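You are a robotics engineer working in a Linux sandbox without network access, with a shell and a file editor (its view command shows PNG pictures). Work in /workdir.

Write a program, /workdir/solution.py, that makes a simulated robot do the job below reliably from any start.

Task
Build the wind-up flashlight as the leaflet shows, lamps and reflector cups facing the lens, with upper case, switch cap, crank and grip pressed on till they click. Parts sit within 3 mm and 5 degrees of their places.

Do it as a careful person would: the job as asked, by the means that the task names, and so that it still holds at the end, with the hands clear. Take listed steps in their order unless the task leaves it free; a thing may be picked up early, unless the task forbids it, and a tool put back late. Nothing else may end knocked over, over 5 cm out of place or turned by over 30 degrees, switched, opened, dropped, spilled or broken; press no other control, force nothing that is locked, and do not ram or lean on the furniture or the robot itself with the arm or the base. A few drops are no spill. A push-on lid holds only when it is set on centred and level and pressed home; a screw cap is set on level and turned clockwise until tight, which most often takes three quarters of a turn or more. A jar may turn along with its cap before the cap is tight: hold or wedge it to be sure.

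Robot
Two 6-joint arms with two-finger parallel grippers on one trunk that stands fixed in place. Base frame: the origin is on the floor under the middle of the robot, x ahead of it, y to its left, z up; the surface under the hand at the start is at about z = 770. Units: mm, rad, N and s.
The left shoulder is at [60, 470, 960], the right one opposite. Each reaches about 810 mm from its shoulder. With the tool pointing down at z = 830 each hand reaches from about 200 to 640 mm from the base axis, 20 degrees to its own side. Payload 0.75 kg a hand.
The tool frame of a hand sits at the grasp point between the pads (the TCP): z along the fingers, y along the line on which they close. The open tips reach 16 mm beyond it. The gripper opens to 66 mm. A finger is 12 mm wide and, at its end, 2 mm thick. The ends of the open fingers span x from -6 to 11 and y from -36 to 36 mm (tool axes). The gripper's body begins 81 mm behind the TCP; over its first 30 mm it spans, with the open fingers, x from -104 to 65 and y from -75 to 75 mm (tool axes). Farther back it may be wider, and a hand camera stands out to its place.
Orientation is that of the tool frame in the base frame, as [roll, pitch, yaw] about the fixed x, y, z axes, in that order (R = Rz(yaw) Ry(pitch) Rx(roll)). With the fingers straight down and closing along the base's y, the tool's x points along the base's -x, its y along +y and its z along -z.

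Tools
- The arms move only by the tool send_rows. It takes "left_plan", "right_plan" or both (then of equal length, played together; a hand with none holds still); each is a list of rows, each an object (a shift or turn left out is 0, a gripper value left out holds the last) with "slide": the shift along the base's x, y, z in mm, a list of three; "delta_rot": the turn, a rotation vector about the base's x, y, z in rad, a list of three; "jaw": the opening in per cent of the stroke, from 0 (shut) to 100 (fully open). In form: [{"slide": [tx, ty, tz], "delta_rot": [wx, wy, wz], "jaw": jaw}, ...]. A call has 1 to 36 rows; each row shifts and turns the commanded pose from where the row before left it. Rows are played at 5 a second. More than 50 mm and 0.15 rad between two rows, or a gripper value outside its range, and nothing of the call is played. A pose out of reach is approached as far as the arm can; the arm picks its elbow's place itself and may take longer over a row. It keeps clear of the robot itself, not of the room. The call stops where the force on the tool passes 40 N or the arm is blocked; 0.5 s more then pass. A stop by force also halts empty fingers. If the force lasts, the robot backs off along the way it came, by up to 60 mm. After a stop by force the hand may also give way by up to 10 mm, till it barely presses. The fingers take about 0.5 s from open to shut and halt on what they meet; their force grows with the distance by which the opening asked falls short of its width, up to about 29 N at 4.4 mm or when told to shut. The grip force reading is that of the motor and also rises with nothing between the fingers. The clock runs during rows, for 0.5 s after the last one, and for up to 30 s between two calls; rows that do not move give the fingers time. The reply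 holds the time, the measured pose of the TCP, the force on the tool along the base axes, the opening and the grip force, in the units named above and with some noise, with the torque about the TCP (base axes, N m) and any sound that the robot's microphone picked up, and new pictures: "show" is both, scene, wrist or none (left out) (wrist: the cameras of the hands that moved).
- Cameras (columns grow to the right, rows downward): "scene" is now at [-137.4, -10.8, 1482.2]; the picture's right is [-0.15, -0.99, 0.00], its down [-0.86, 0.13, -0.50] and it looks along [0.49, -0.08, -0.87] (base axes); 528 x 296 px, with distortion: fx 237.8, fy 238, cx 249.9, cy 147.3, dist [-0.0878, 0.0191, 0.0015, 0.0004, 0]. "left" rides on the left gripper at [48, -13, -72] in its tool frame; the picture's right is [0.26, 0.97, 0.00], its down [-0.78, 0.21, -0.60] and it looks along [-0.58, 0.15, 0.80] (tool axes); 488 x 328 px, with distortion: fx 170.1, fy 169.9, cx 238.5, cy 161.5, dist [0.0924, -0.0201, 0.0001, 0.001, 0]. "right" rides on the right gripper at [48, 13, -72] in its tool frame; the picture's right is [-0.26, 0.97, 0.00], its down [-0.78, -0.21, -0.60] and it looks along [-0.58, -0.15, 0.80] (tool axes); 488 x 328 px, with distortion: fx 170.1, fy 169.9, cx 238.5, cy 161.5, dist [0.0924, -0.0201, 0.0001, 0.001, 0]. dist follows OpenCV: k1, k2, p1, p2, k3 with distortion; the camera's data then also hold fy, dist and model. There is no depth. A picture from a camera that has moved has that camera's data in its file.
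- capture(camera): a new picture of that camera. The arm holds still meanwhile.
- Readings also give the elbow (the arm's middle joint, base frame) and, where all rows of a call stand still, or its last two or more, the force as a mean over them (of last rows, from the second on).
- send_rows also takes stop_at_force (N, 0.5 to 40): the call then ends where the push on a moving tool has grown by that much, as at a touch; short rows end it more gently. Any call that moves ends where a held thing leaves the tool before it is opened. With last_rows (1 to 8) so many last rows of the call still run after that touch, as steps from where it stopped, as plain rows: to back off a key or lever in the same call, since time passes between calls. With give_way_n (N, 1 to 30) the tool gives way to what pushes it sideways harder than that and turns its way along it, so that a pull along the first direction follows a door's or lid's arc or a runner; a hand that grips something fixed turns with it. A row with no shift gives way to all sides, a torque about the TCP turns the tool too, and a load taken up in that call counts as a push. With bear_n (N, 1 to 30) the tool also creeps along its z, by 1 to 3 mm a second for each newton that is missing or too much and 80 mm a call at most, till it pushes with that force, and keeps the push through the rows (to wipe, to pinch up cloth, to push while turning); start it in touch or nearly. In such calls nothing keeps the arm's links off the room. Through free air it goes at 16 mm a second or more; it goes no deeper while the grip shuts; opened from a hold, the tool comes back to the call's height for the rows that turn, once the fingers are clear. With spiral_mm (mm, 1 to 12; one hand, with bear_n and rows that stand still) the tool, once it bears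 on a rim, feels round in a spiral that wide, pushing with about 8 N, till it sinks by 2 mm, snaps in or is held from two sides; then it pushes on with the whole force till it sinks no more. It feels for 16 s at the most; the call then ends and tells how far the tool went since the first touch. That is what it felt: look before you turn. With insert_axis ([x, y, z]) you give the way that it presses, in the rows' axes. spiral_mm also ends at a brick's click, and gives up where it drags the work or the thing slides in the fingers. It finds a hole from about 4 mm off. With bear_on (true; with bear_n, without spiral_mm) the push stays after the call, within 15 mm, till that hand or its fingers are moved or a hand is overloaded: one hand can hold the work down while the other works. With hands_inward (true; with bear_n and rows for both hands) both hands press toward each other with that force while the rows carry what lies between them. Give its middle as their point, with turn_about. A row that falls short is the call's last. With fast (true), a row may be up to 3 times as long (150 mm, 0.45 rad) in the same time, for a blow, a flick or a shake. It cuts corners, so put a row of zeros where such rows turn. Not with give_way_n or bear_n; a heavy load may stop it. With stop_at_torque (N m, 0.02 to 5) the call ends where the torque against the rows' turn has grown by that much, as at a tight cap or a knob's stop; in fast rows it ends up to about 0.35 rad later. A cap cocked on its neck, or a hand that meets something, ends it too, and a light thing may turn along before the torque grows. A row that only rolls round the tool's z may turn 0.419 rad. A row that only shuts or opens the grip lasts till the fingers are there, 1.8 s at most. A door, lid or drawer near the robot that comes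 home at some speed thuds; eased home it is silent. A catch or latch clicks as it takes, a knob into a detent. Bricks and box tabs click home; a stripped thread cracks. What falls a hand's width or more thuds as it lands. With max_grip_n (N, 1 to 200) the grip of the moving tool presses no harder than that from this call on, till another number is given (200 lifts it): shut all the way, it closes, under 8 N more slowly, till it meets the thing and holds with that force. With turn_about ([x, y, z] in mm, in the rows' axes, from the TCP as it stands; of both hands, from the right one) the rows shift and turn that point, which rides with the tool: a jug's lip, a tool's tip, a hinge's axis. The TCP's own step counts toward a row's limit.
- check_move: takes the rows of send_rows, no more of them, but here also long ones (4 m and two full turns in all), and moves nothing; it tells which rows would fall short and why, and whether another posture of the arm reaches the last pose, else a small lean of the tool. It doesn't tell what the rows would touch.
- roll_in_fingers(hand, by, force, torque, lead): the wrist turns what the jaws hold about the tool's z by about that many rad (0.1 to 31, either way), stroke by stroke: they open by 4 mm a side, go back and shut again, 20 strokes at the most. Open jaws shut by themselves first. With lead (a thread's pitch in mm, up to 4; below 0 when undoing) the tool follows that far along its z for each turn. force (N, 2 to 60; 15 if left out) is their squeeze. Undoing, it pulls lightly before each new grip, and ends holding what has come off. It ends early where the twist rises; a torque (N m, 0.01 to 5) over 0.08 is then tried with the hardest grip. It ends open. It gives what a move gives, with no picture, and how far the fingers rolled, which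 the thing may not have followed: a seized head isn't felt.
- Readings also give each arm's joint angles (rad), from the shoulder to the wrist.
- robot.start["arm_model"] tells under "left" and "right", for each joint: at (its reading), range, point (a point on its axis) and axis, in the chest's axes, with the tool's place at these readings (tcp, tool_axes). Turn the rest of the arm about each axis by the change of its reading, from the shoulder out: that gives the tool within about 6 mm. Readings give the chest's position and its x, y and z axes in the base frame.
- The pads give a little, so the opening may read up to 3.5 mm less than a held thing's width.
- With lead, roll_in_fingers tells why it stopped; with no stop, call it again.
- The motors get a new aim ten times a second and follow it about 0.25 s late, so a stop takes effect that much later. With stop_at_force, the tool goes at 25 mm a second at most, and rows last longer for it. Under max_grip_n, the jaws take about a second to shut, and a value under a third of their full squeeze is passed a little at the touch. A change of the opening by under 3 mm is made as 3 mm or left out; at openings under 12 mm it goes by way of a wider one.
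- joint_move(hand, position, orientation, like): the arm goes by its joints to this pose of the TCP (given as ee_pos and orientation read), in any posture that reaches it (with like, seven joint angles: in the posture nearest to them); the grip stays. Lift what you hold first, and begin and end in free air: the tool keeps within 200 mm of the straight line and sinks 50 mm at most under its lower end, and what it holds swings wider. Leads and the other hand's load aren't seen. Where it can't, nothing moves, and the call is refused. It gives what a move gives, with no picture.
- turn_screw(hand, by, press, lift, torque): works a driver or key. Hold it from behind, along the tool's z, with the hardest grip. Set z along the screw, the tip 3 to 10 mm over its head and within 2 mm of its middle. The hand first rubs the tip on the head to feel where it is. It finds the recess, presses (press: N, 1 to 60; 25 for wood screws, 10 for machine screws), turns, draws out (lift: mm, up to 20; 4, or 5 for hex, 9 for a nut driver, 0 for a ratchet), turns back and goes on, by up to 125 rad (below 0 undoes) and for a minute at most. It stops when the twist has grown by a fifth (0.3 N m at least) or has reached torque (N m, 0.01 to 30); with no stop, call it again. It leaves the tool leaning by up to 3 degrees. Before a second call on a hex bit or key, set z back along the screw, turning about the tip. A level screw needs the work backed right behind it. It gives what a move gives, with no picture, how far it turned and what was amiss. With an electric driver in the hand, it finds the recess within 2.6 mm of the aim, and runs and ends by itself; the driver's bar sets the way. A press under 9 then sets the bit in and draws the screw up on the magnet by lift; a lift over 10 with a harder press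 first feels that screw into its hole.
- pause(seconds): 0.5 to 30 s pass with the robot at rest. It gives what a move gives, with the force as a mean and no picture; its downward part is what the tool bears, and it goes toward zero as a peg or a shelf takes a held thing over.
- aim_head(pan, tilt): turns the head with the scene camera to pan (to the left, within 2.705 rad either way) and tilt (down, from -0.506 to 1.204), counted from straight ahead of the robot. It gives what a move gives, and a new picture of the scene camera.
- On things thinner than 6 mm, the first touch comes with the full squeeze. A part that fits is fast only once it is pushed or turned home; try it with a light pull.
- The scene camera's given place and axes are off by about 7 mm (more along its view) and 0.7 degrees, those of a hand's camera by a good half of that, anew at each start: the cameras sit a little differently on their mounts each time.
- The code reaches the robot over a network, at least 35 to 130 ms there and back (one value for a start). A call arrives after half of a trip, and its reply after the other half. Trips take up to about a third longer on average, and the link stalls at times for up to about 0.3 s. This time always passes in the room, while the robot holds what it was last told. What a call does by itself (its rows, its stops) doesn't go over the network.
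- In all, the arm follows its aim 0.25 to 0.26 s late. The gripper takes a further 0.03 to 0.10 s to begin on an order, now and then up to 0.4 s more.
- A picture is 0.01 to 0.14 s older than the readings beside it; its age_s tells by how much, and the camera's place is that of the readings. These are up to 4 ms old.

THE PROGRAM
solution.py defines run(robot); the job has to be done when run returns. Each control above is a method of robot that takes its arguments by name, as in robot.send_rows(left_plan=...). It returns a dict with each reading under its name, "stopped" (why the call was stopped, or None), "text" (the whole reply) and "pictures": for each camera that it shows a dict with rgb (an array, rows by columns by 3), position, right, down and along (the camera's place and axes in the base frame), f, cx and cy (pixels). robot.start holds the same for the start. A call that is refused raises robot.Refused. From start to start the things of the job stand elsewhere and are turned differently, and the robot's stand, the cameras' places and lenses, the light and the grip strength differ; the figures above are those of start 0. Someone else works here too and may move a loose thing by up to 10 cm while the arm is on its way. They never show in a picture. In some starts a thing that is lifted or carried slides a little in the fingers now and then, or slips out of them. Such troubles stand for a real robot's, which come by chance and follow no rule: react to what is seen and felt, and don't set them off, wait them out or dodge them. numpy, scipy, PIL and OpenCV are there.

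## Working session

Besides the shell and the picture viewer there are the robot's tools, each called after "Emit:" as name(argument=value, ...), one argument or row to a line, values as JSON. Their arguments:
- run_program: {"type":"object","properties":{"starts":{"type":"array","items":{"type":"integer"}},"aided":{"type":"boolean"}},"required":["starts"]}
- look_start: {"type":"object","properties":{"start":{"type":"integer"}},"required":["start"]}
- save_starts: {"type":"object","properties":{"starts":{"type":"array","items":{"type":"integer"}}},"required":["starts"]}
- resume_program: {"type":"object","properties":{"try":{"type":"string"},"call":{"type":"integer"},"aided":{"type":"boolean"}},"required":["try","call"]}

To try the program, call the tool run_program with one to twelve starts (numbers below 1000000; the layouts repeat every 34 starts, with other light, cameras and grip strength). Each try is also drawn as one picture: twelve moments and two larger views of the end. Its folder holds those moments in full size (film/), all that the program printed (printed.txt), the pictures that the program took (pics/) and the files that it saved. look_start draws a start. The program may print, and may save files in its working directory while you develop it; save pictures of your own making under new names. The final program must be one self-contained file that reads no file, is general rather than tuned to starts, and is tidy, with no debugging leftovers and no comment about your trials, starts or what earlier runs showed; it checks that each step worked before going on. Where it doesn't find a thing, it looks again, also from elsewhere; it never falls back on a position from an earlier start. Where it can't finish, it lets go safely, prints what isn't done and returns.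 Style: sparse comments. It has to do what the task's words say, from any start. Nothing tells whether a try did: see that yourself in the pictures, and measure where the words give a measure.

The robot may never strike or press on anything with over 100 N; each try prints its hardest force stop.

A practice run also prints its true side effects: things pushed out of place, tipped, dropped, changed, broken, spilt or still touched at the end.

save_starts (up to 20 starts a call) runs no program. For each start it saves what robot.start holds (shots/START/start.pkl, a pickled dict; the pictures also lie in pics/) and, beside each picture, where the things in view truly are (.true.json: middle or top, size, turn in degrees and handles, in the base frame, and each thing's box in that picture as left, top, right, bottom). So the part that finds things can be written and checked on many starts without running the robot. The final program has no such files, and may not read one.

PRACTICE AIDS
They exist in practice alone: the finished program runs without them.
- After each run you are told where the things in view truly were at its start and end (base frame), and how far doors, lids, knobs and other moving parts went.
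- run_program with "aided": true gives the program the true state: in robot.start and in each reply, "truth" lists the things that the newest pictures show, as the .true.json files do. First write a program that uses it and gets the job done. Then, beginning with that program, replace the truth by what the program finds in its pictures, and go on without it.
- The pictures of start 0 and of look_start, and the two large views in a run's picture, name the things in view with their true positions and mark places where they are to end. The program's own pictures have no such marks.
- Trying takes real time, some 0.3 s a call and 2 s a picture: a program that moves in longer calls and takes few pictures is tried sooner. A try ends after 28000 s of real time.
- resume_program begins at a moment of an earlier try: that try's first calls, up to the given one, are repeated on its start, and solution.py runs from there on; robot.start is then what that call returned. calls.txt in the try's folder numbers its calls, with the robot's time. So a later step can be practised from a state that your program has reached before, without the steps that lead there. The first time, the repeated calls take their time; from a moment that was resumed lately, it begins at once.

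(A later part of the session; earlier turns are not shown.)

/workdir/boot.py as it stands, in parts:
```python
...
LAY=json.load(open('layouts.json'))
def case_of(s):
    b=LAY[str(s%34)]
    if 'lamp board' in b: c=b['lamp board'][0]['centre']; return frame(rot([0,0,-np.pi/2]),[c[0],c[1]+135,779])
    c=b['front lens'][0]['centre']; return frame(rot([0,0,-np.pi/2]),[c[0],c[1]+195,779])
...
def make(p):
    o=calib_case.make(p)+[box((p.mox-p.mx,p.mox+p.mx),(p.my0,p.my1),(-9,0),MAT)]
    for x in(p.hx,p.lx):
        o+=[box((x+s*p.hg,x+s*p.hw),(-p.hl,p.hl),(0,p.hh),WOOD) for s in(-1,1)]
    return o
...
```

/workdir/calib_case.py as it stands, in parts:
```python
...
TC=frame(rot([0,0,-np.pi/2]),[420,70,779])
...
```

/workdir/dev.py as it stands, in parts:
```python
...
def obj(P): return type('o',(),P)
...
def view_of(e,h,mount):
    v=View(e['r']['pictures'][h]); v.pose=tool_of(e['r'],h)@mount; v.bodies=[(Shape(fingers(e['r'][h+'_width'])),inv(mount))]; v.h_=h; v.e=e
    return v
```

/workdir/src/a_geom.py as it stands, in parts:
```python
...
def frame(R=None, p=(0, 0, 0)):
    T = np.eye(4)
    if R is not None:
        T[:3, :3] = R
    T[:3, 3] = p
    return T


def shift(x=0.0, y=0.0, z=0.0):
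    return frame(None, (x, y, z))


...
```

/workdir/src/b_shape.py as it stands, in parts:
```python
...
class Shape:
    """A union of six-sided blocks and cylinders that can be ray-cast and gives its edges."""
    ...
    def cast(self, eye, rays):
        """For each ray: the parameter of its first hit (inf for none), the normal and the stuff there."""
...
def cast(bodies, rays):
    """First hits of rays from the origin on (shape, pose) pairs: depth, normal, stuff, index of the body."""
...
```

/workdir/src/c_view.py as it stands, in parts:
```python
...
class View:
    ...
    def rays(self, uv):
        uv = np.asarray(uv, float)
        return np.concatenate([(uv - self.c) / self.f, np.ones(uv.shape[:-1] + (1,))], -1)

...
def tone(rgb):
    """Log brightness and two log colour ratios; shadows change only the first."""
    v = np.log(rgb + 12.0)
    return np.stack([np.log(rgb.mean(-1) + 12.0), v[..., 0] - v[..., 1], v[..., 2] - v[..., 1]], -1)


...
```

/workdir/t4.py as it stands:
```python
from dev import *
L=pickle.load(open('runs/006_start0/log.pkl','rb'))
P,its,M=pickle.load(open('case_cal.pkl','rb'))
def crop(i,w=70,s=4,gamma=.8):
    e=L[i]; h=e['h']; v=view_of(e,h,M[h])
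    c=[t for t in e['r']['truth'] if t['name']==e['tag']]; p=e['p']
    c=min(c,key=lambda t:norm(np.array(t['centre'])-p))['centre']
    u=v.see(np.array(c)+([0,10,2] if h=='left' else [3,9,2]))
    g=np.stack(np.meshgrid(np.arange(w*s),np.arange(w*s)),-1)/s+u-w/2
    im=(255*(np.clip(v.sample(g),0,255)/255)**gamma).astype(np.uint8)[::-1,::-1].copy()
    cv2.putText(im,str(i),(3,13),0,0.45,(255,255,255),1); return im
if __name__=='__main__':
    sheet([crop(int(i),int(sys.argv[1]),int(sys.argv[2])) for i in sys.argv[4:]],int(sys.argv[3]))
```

View /workdir/v/a.png

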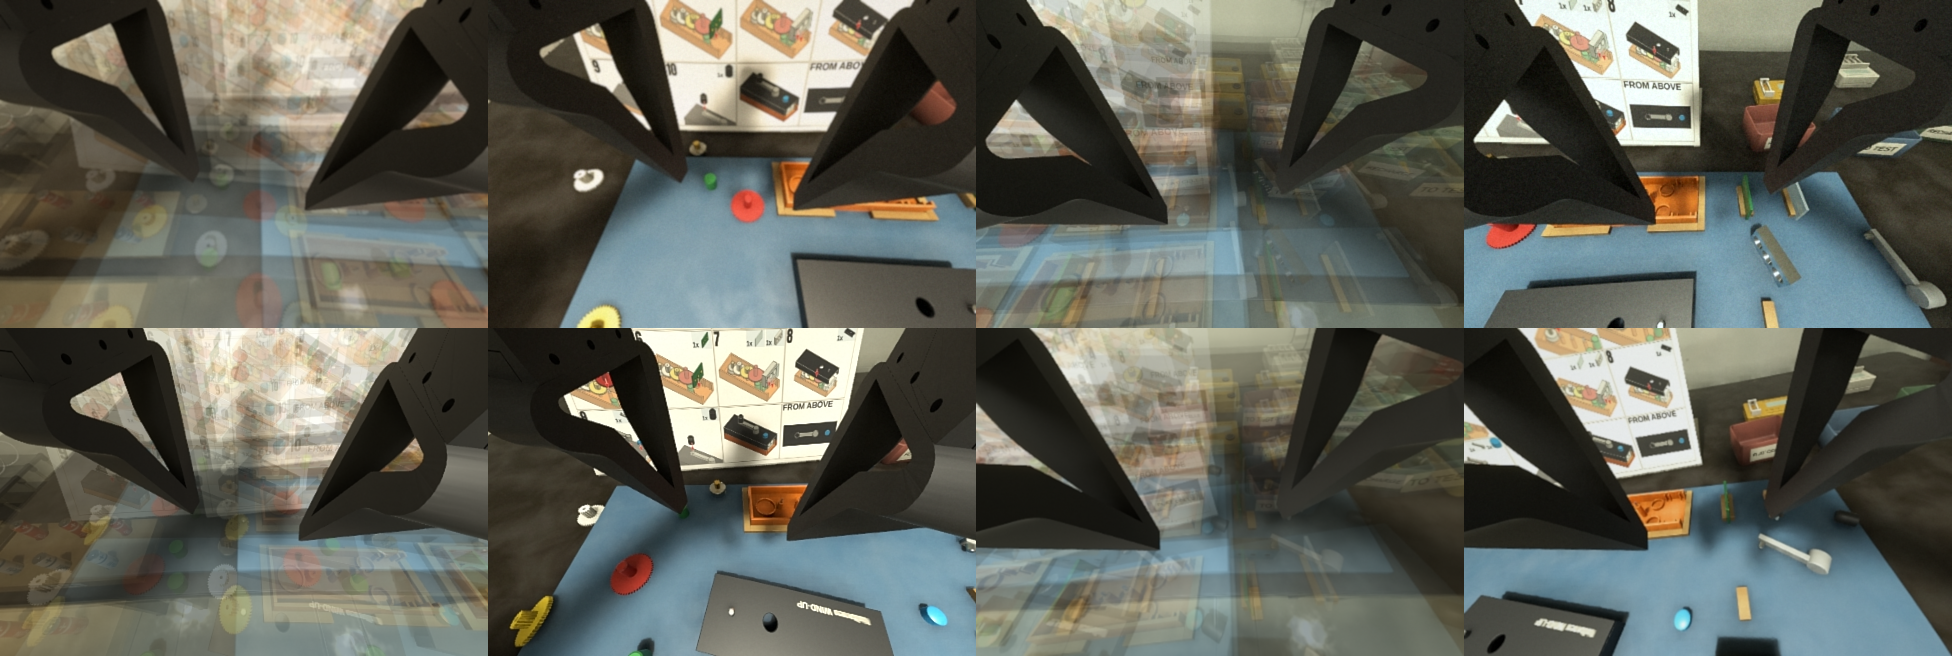

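```bash
cd /workdir; OMP_NUM_THREADS=1 python t4.py 60 5 6 3 6 9 13 16 19 23 26 29 33 36 39 43 46 49 182 185 188 191 194 214 217 220 223
```

```text
(no output)
```

View /workdir/v/a.png

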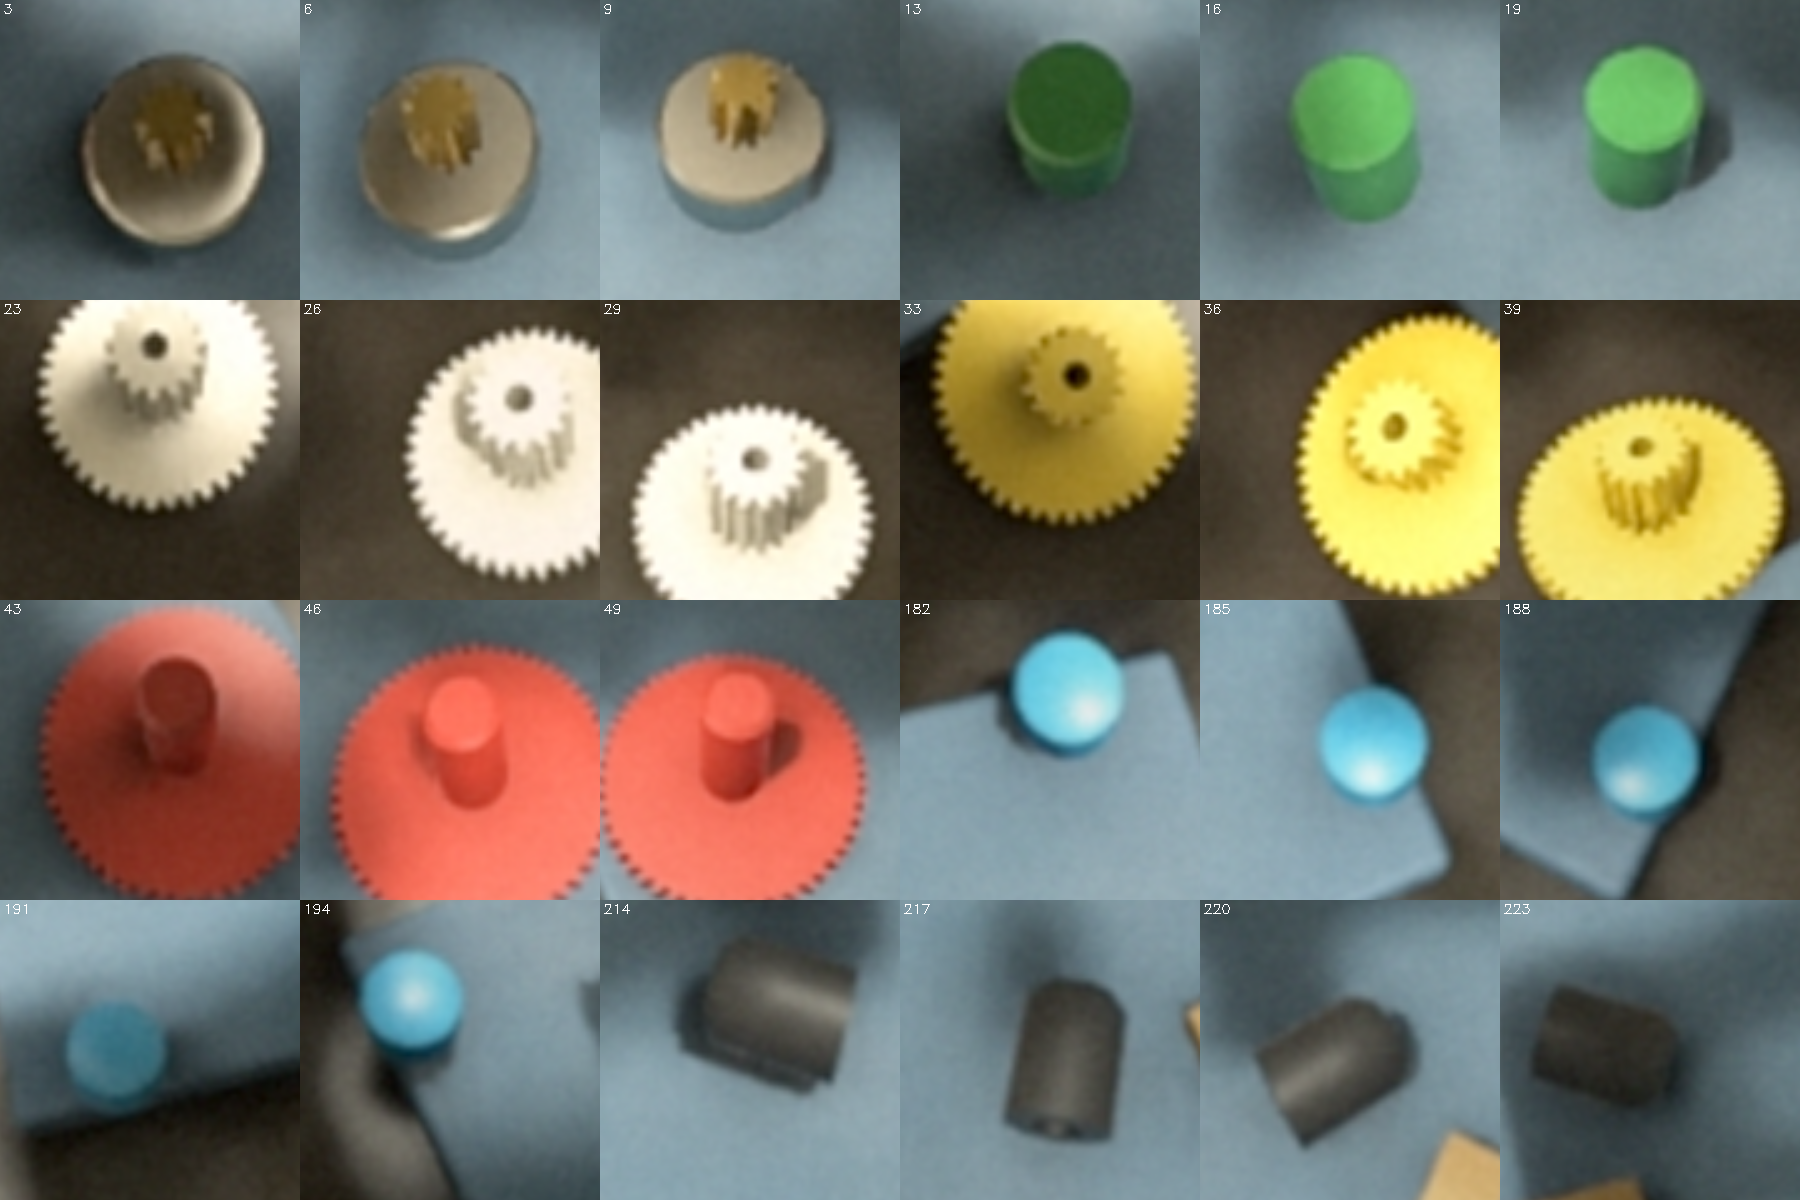

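```bash
cd /workdir; OMP_NUM_THREADS=1 python t4.py 120 3 5 198 201 204 207 210 140 143 146 149 152 156 159 162 166 169 172 175 178 107 113
```

```text
(no output)
```

View /workdir/v/a.png

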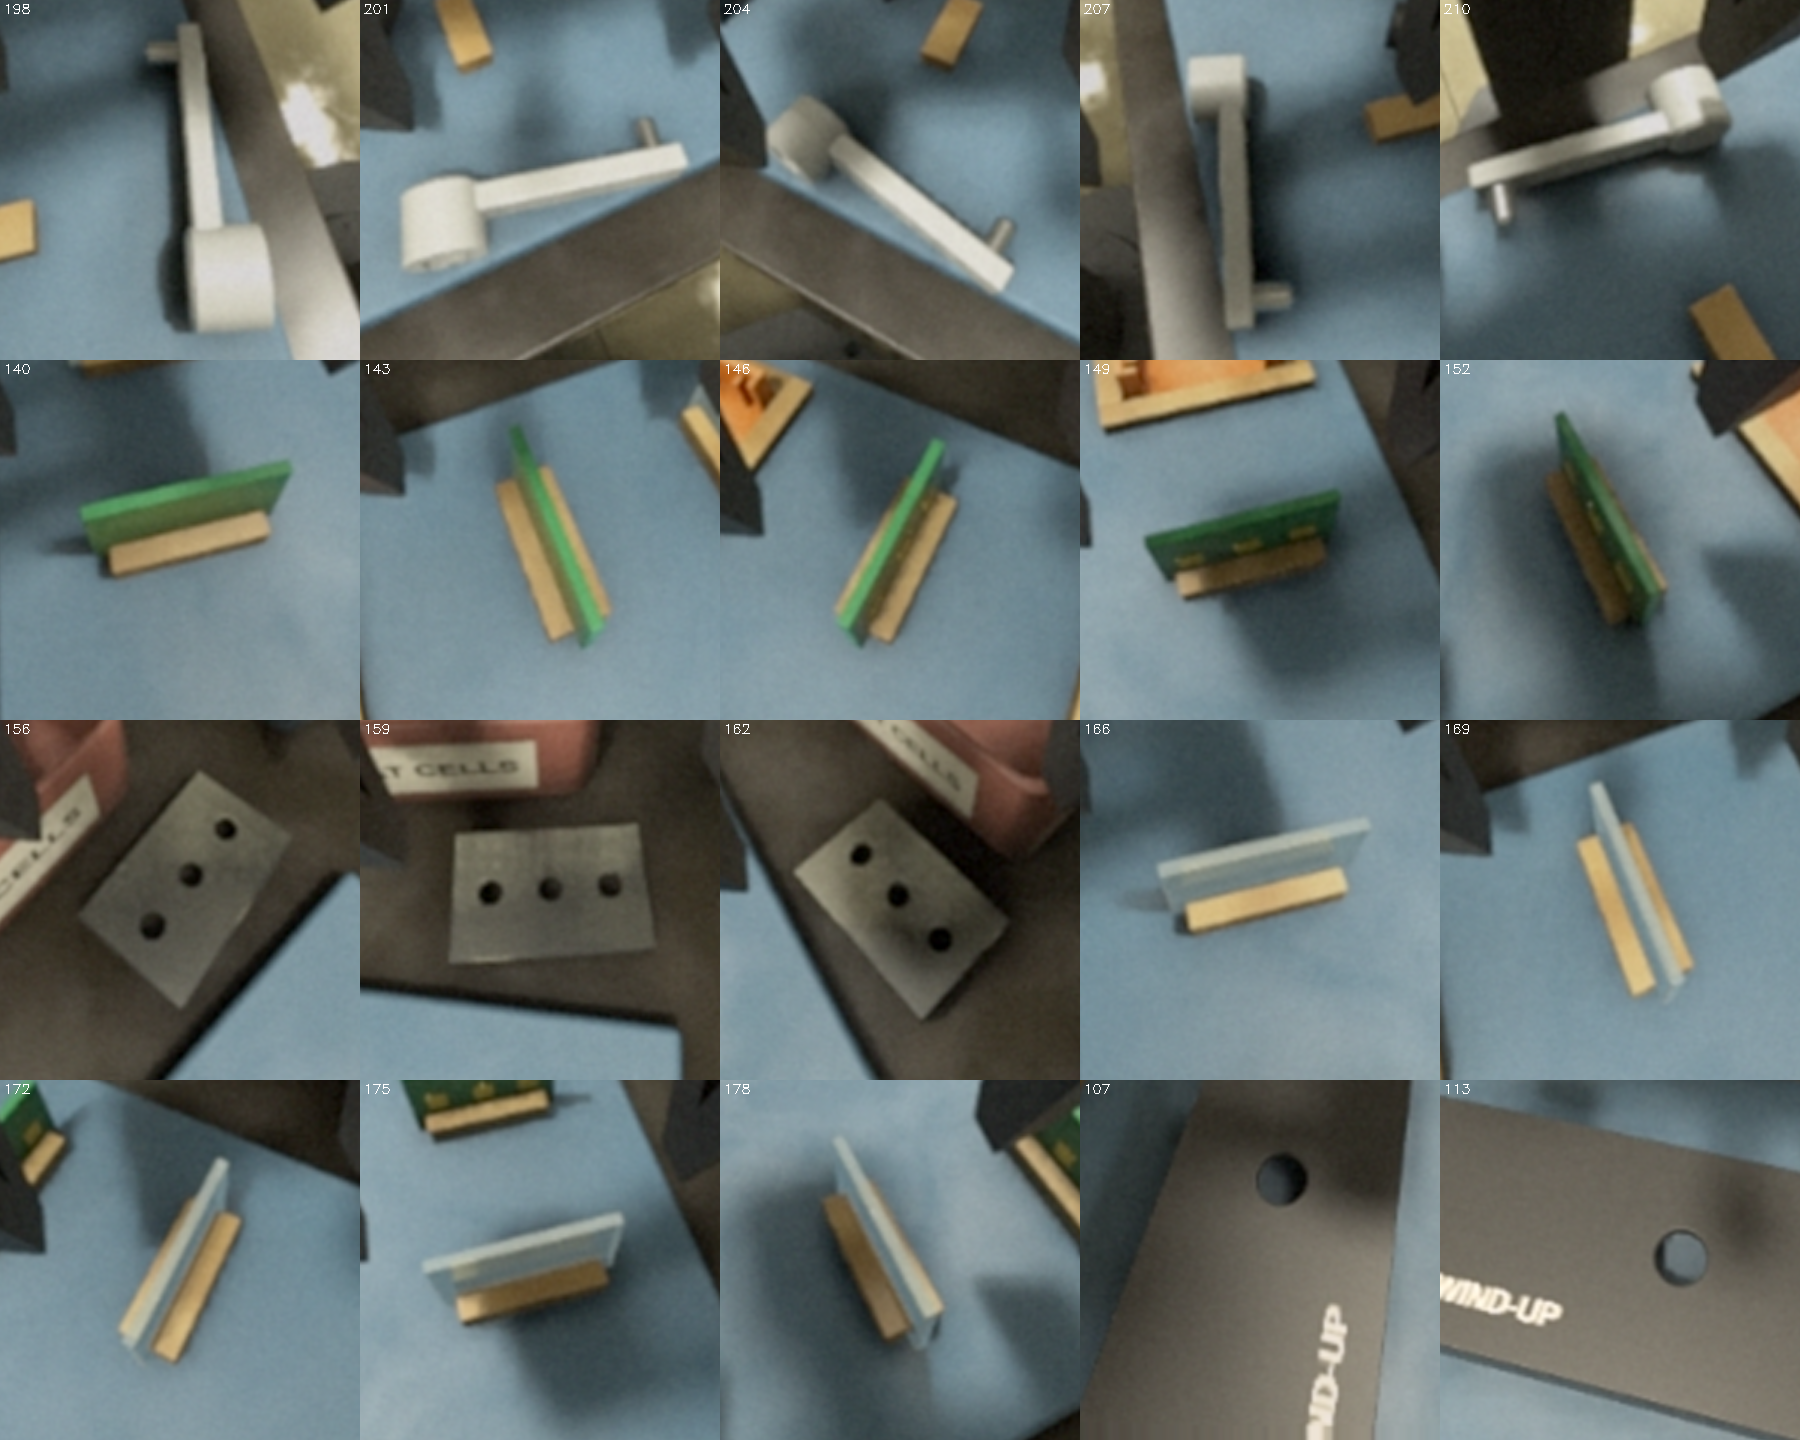

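```bash
cd /workdir; cat > pm.py <<'E'
# parametric part models for calibration
from dev import *
ALONG_X=np.array([EY,EZ,EX]).T
def dynamo(p): return [rod(p.r,(0,p.h),STEEL),rod(p.r2,(p.h,p.H),BRASS)]
def cell(p): return [rod(p.r,(0,p.H),GREEN)]
def gear(st):
    return lambda p:[rod(p.r,(0,p.h),st,bore=p.b),rod(p.r2,(p.h,p.H),st,bore=p.b if st!=RED else 0)]
def board(p): return [box((-p.t,p.t),(-p.w,p.w),(0,p.H),GREEN)]+[box((p.t,p.t+.2),(y*p.y-p.a,y*p.y+p.a),(p.z-p.a,p.z+p.a),YELLOW) for y in(-1,0,1)]
def lens(p): return [box((-p.t,p.t),(-p.w,p.w),(0,p.H),GLASS)]
def refl(p): return [box((-p.t,p.t),(-p.w,p.w),(0,p.H),STEEL)]+[rod(r,(s*p.t,s*(p.t+.05)),HOLE,(y*p.y,p.z),axes=ALONG_X) for y in(-1,0,1) for s,r in((-1,p.r),(1,p.r2))]
def upper(p): return [box((-p.X,p.X),(-p.Y,p.Y),(p.h-p.t,p.h),BLACK),box((-p.X,3-p.X),(-p.Y,p.Y),(0,p.h-1),BLACK)]+[box((-p.X,p.X),(s*p.Y,s*(p.Y-3)),(0,p.h-1),BLACK) for s in(-1,1)]+[rod(p.r,(p.h,p.h+.05),HOLE,(p.x,0)),rod(p.r2,(p.h,p.H),STEEL,(p.x2,0))]
def cap(p): return [rod(p.r,(0,p.h),CYAN,bore=p.b),rod(p.r2,(p.h,p.H),CYAN)]
def crank(p): return [rod(p.r,(0,p.h),GREY,bore=p.b),rod(p.r,(p.h-2,p.h),GREY),box((-p.L,-6),(-p.w,p.w),(p.z,p.z2),GREY),rod(p.r2,(p.z2,p.H),STEEL,(-p.x,0))]
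def grip(p): return [rod(p.r,(0,p.h),BLACK,bore=p.b),rod(p.r2,(p.h,p.H),BLACK)]
M={'dynamo':(dynamo,dict(r=12,h=14,r2=4.3,H=24)),'storage cell':(cell,dict(r=7.5,H=21)),
'small gear':(gear(WHITE),dict(r=14.5,h=4,r2=5,H=18,b=1.6)),'middle gear':(gear(YELLOW),dict(r=16.5,h=4,r2=5,H=14,b=1.6)),'drive gear':(gear(RED),dict(r=18.5,h=4,r2=4,H=25.5,b=1.6)),
'lamp board':(board,dict(t=1.5,w=24,H=31,y=15,a=2.5,z=15.5)),'front lens':(lens,dict(t=1.5,w=24,H=31)),'triple reflector':(refl,dict(t=6,w=24,H=31,y=15,z=15.5,r=2.6,r2=7)),
'upper case':(upper,dict(X=75,Y=28,h=19,t=3,r=5,x=18,x2=52,r2=2,H=25.5)),'switch cap':(cap,dict(r=7,h=7.5,r2=4.5,H=9,b=2.3)),
'winding crank':(crank,dict(r=9,h=14,b=4.4,L=58,w=4,z=10,z2=14,r2=2,H=22,x=52)),'crank grip':(grip,dict(r=7.5,h=15,r2=5,H=18,b=2.3))}
def shape(n,step=1.5): return Shape(M[n][0](obj(M[n][1])),step)
def middle(n):
    P=shape(n).points; return (P.min(0)+P.max(0))/2
E
cat > t12.py <<'E'
from boot import *
import pm, calib_bench2
names='VOID TABLE MAT WOOD ORANGE STEEL BRASS GREEN WHITE YELLOW RED CYAN BLACK GREY GLASS HOLE FINGER'.split()
bench=Shape(make(obj(calib_bench2.PN)),2.5); table=Shape([box((-300,300),(-185,80),(-30,-9),TABLE)],50)
ALL={}
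for s in(10,29,24,9):
    L=pickle.load(open(f'runs/009_start{s}/log.pkl','rb')); out,M=pickle.load(open(f'runs/009_start{s}/fits.pkl','rb')); TC=case_of(s)
    for h in M:
        S={}
        for i,T,sc in out:
            e=L[i]
            if sc<.55 or e['h']!=h: continue
            v=view_of(e,h,M[h]); v.pose=TC@inv(T)@v.pose
            B=[(bench,TC),(table,TC)]
            for n in pm.M:
                for t in LAY[str(s)].get(n,[]):
                    if t['tilt']<3: B.append((pm.shape(n,5),frame(rot([0,0,t['yaw']*DEG]),t['centre'])@shift(*-pm.middle(n))))
            g=np.stack(np.meshgrid(np.arange(0,v.w,2),np.arange(0,v.h,2)),-1)
            st=cast([(a,inv(v.pose)@b) for a,b in B]+v.bodies,v.rays(g.reshape(-1,2)))[2].reshape(g.shape[:2])
            for m in range(1,17):
                k=cv2.erode((st==m).astype(np.uint8),np.ones((3,3)))>0
                S.setdefault(m,[]).append(v.rgb[::2,::2][k])
        S={m:np.vstack(a) for m,a in S.items()}
        mat=np.median(S[MAT],0); print(s,h,'mat',mat.round(),np.median(tone(S[MAT]),0))
        tm=np.median(tone(S[MAT]),0); gain=np.array([1,1,1.])*np.exp(-np.array([tm[1]+.22,0,tm[2]-.14]))
        for m,a in S.items():
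            if len(a)>5: ALL.setdefault(m,[]).append(np.percentile(tone(a*gain)-[tm[0],0,0],[10,50,90],axis=0))
for m,a in ALL.items():
    a=np.array(a); print('%-7s'%names[m],len(a),' | '.join('%5.2f %5.2f %5.2f (%.2f)'%(*np.median(a[:,:,k],0),a[:,1,k].std()) for k in range(3)))
E
OMP_NUM_THREADS=1 python t12.py
```

```text
10 left mat [116. 141. 150.] [ 5.   -0.17  0.06]
10 right mat [112. 148. 163.] [ 5.03 -0.24  0.08]
29 left mat [123. 157. 172.] [ 5.09 -0.22  0.08]
29 right mat [113. 146. 160.] [ 5.02 -0.23  0.09]
24 left mat [126. 153. 160.] [ 5.07 -0.17  0.04]
24 right mat [118. 149. 158.] [ 5.04 -0.21  0.05]
9 left mat [141. 178. 191.] [ 5.2  -0.22  0.07]
9 right mat [117. 150. 166.] [ 5.05 -0.22  0.09]
TABLE   8 -1.29 -0.79 -0.37 (0.07) |  0.03  0.07  0.11 (0.00) | -0.20 -0.14 -0.07 (0.01)
MAT     8 -0.73  0.02  0.19 (0.00) | -0.25 -0.22 -0.17 (0.00) |  0.10  0.14  0.15 (0.00)
WOOD    8 -0.89 -0.09  0.26 (0.14) |  0.14  0.20  0.27 (0.01) | -0.52 -0.43 -0.30 (0.01)
ORANGE  8 -0.92 -0.18  0.17 (0.09) |  0.34  0.56  0.73 (0.01) | -1.20 -0.79 -0.45 (0.06)
STEEL   8 -0.85 -0.17  0.24 (0.07) | -0.31 -0.06  0.05 (0.06) | -0.18  0.03  0.16 (0.07)
BRASS   7 -1.19 -0.66 -0.07 (0.31) |  0.08  0.18  0.23 (0.04) | -0.83 -0.67 -0.09 (0.08)
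GREEN   8 -1.19 -0.81 -0.21 (0.10) | -0.69 -0.56 -0.38 (0.06) | -0.58 -0.48 -0.32 (0.04)
WHITE   8 -0.42  0.12  0.51 (0.22) | -0.00  0.02  0.04 (0.01) | -0.16 -0.09  0.05 (0.06)
YELLOW  4 -0.55  0.33  0.41 (0.07) | -0.03 -0.00  0.20 (0.03) | -1.37 -0.57 -0.31 (0.12)
RED     6 -0.88 -0.15  0.06 (0.09) |  0.66  0.91  1.14 (0.08) | -0.22 -0.15 -0.08 (0.02)
CYAN    6 -0.85  0.01  0.42 (0.46) | -0.84 -0.61 -0.23 (0.13) |  0.08  0.16  0.28 (0.05)
BLACK   8 -1.28 -0.31  0.10 (0.14) | -0.01  0.00  0.02 (0.00) | -0.07 -0.03 -0.01 (0.00)
GLASS   7 -0.24 -0.10  0.04 (0.06) | -0.17 -0.10 -0.02 (0.06) | -0.12 -0.01  0.06 (0.07)
HOLE    8 -2.53 -2.14 -0.41 (0.81) | -0.11 -0.00  0.05 (0.04) | -0.11 -0.01  0.07 (0.03)
FINGER  8 -1.69 -1.24 -0.57 (0.03) | -0.02  0.03  0.09 (0.01) | -0.19 -0.10 -0.03 (0.01)
```

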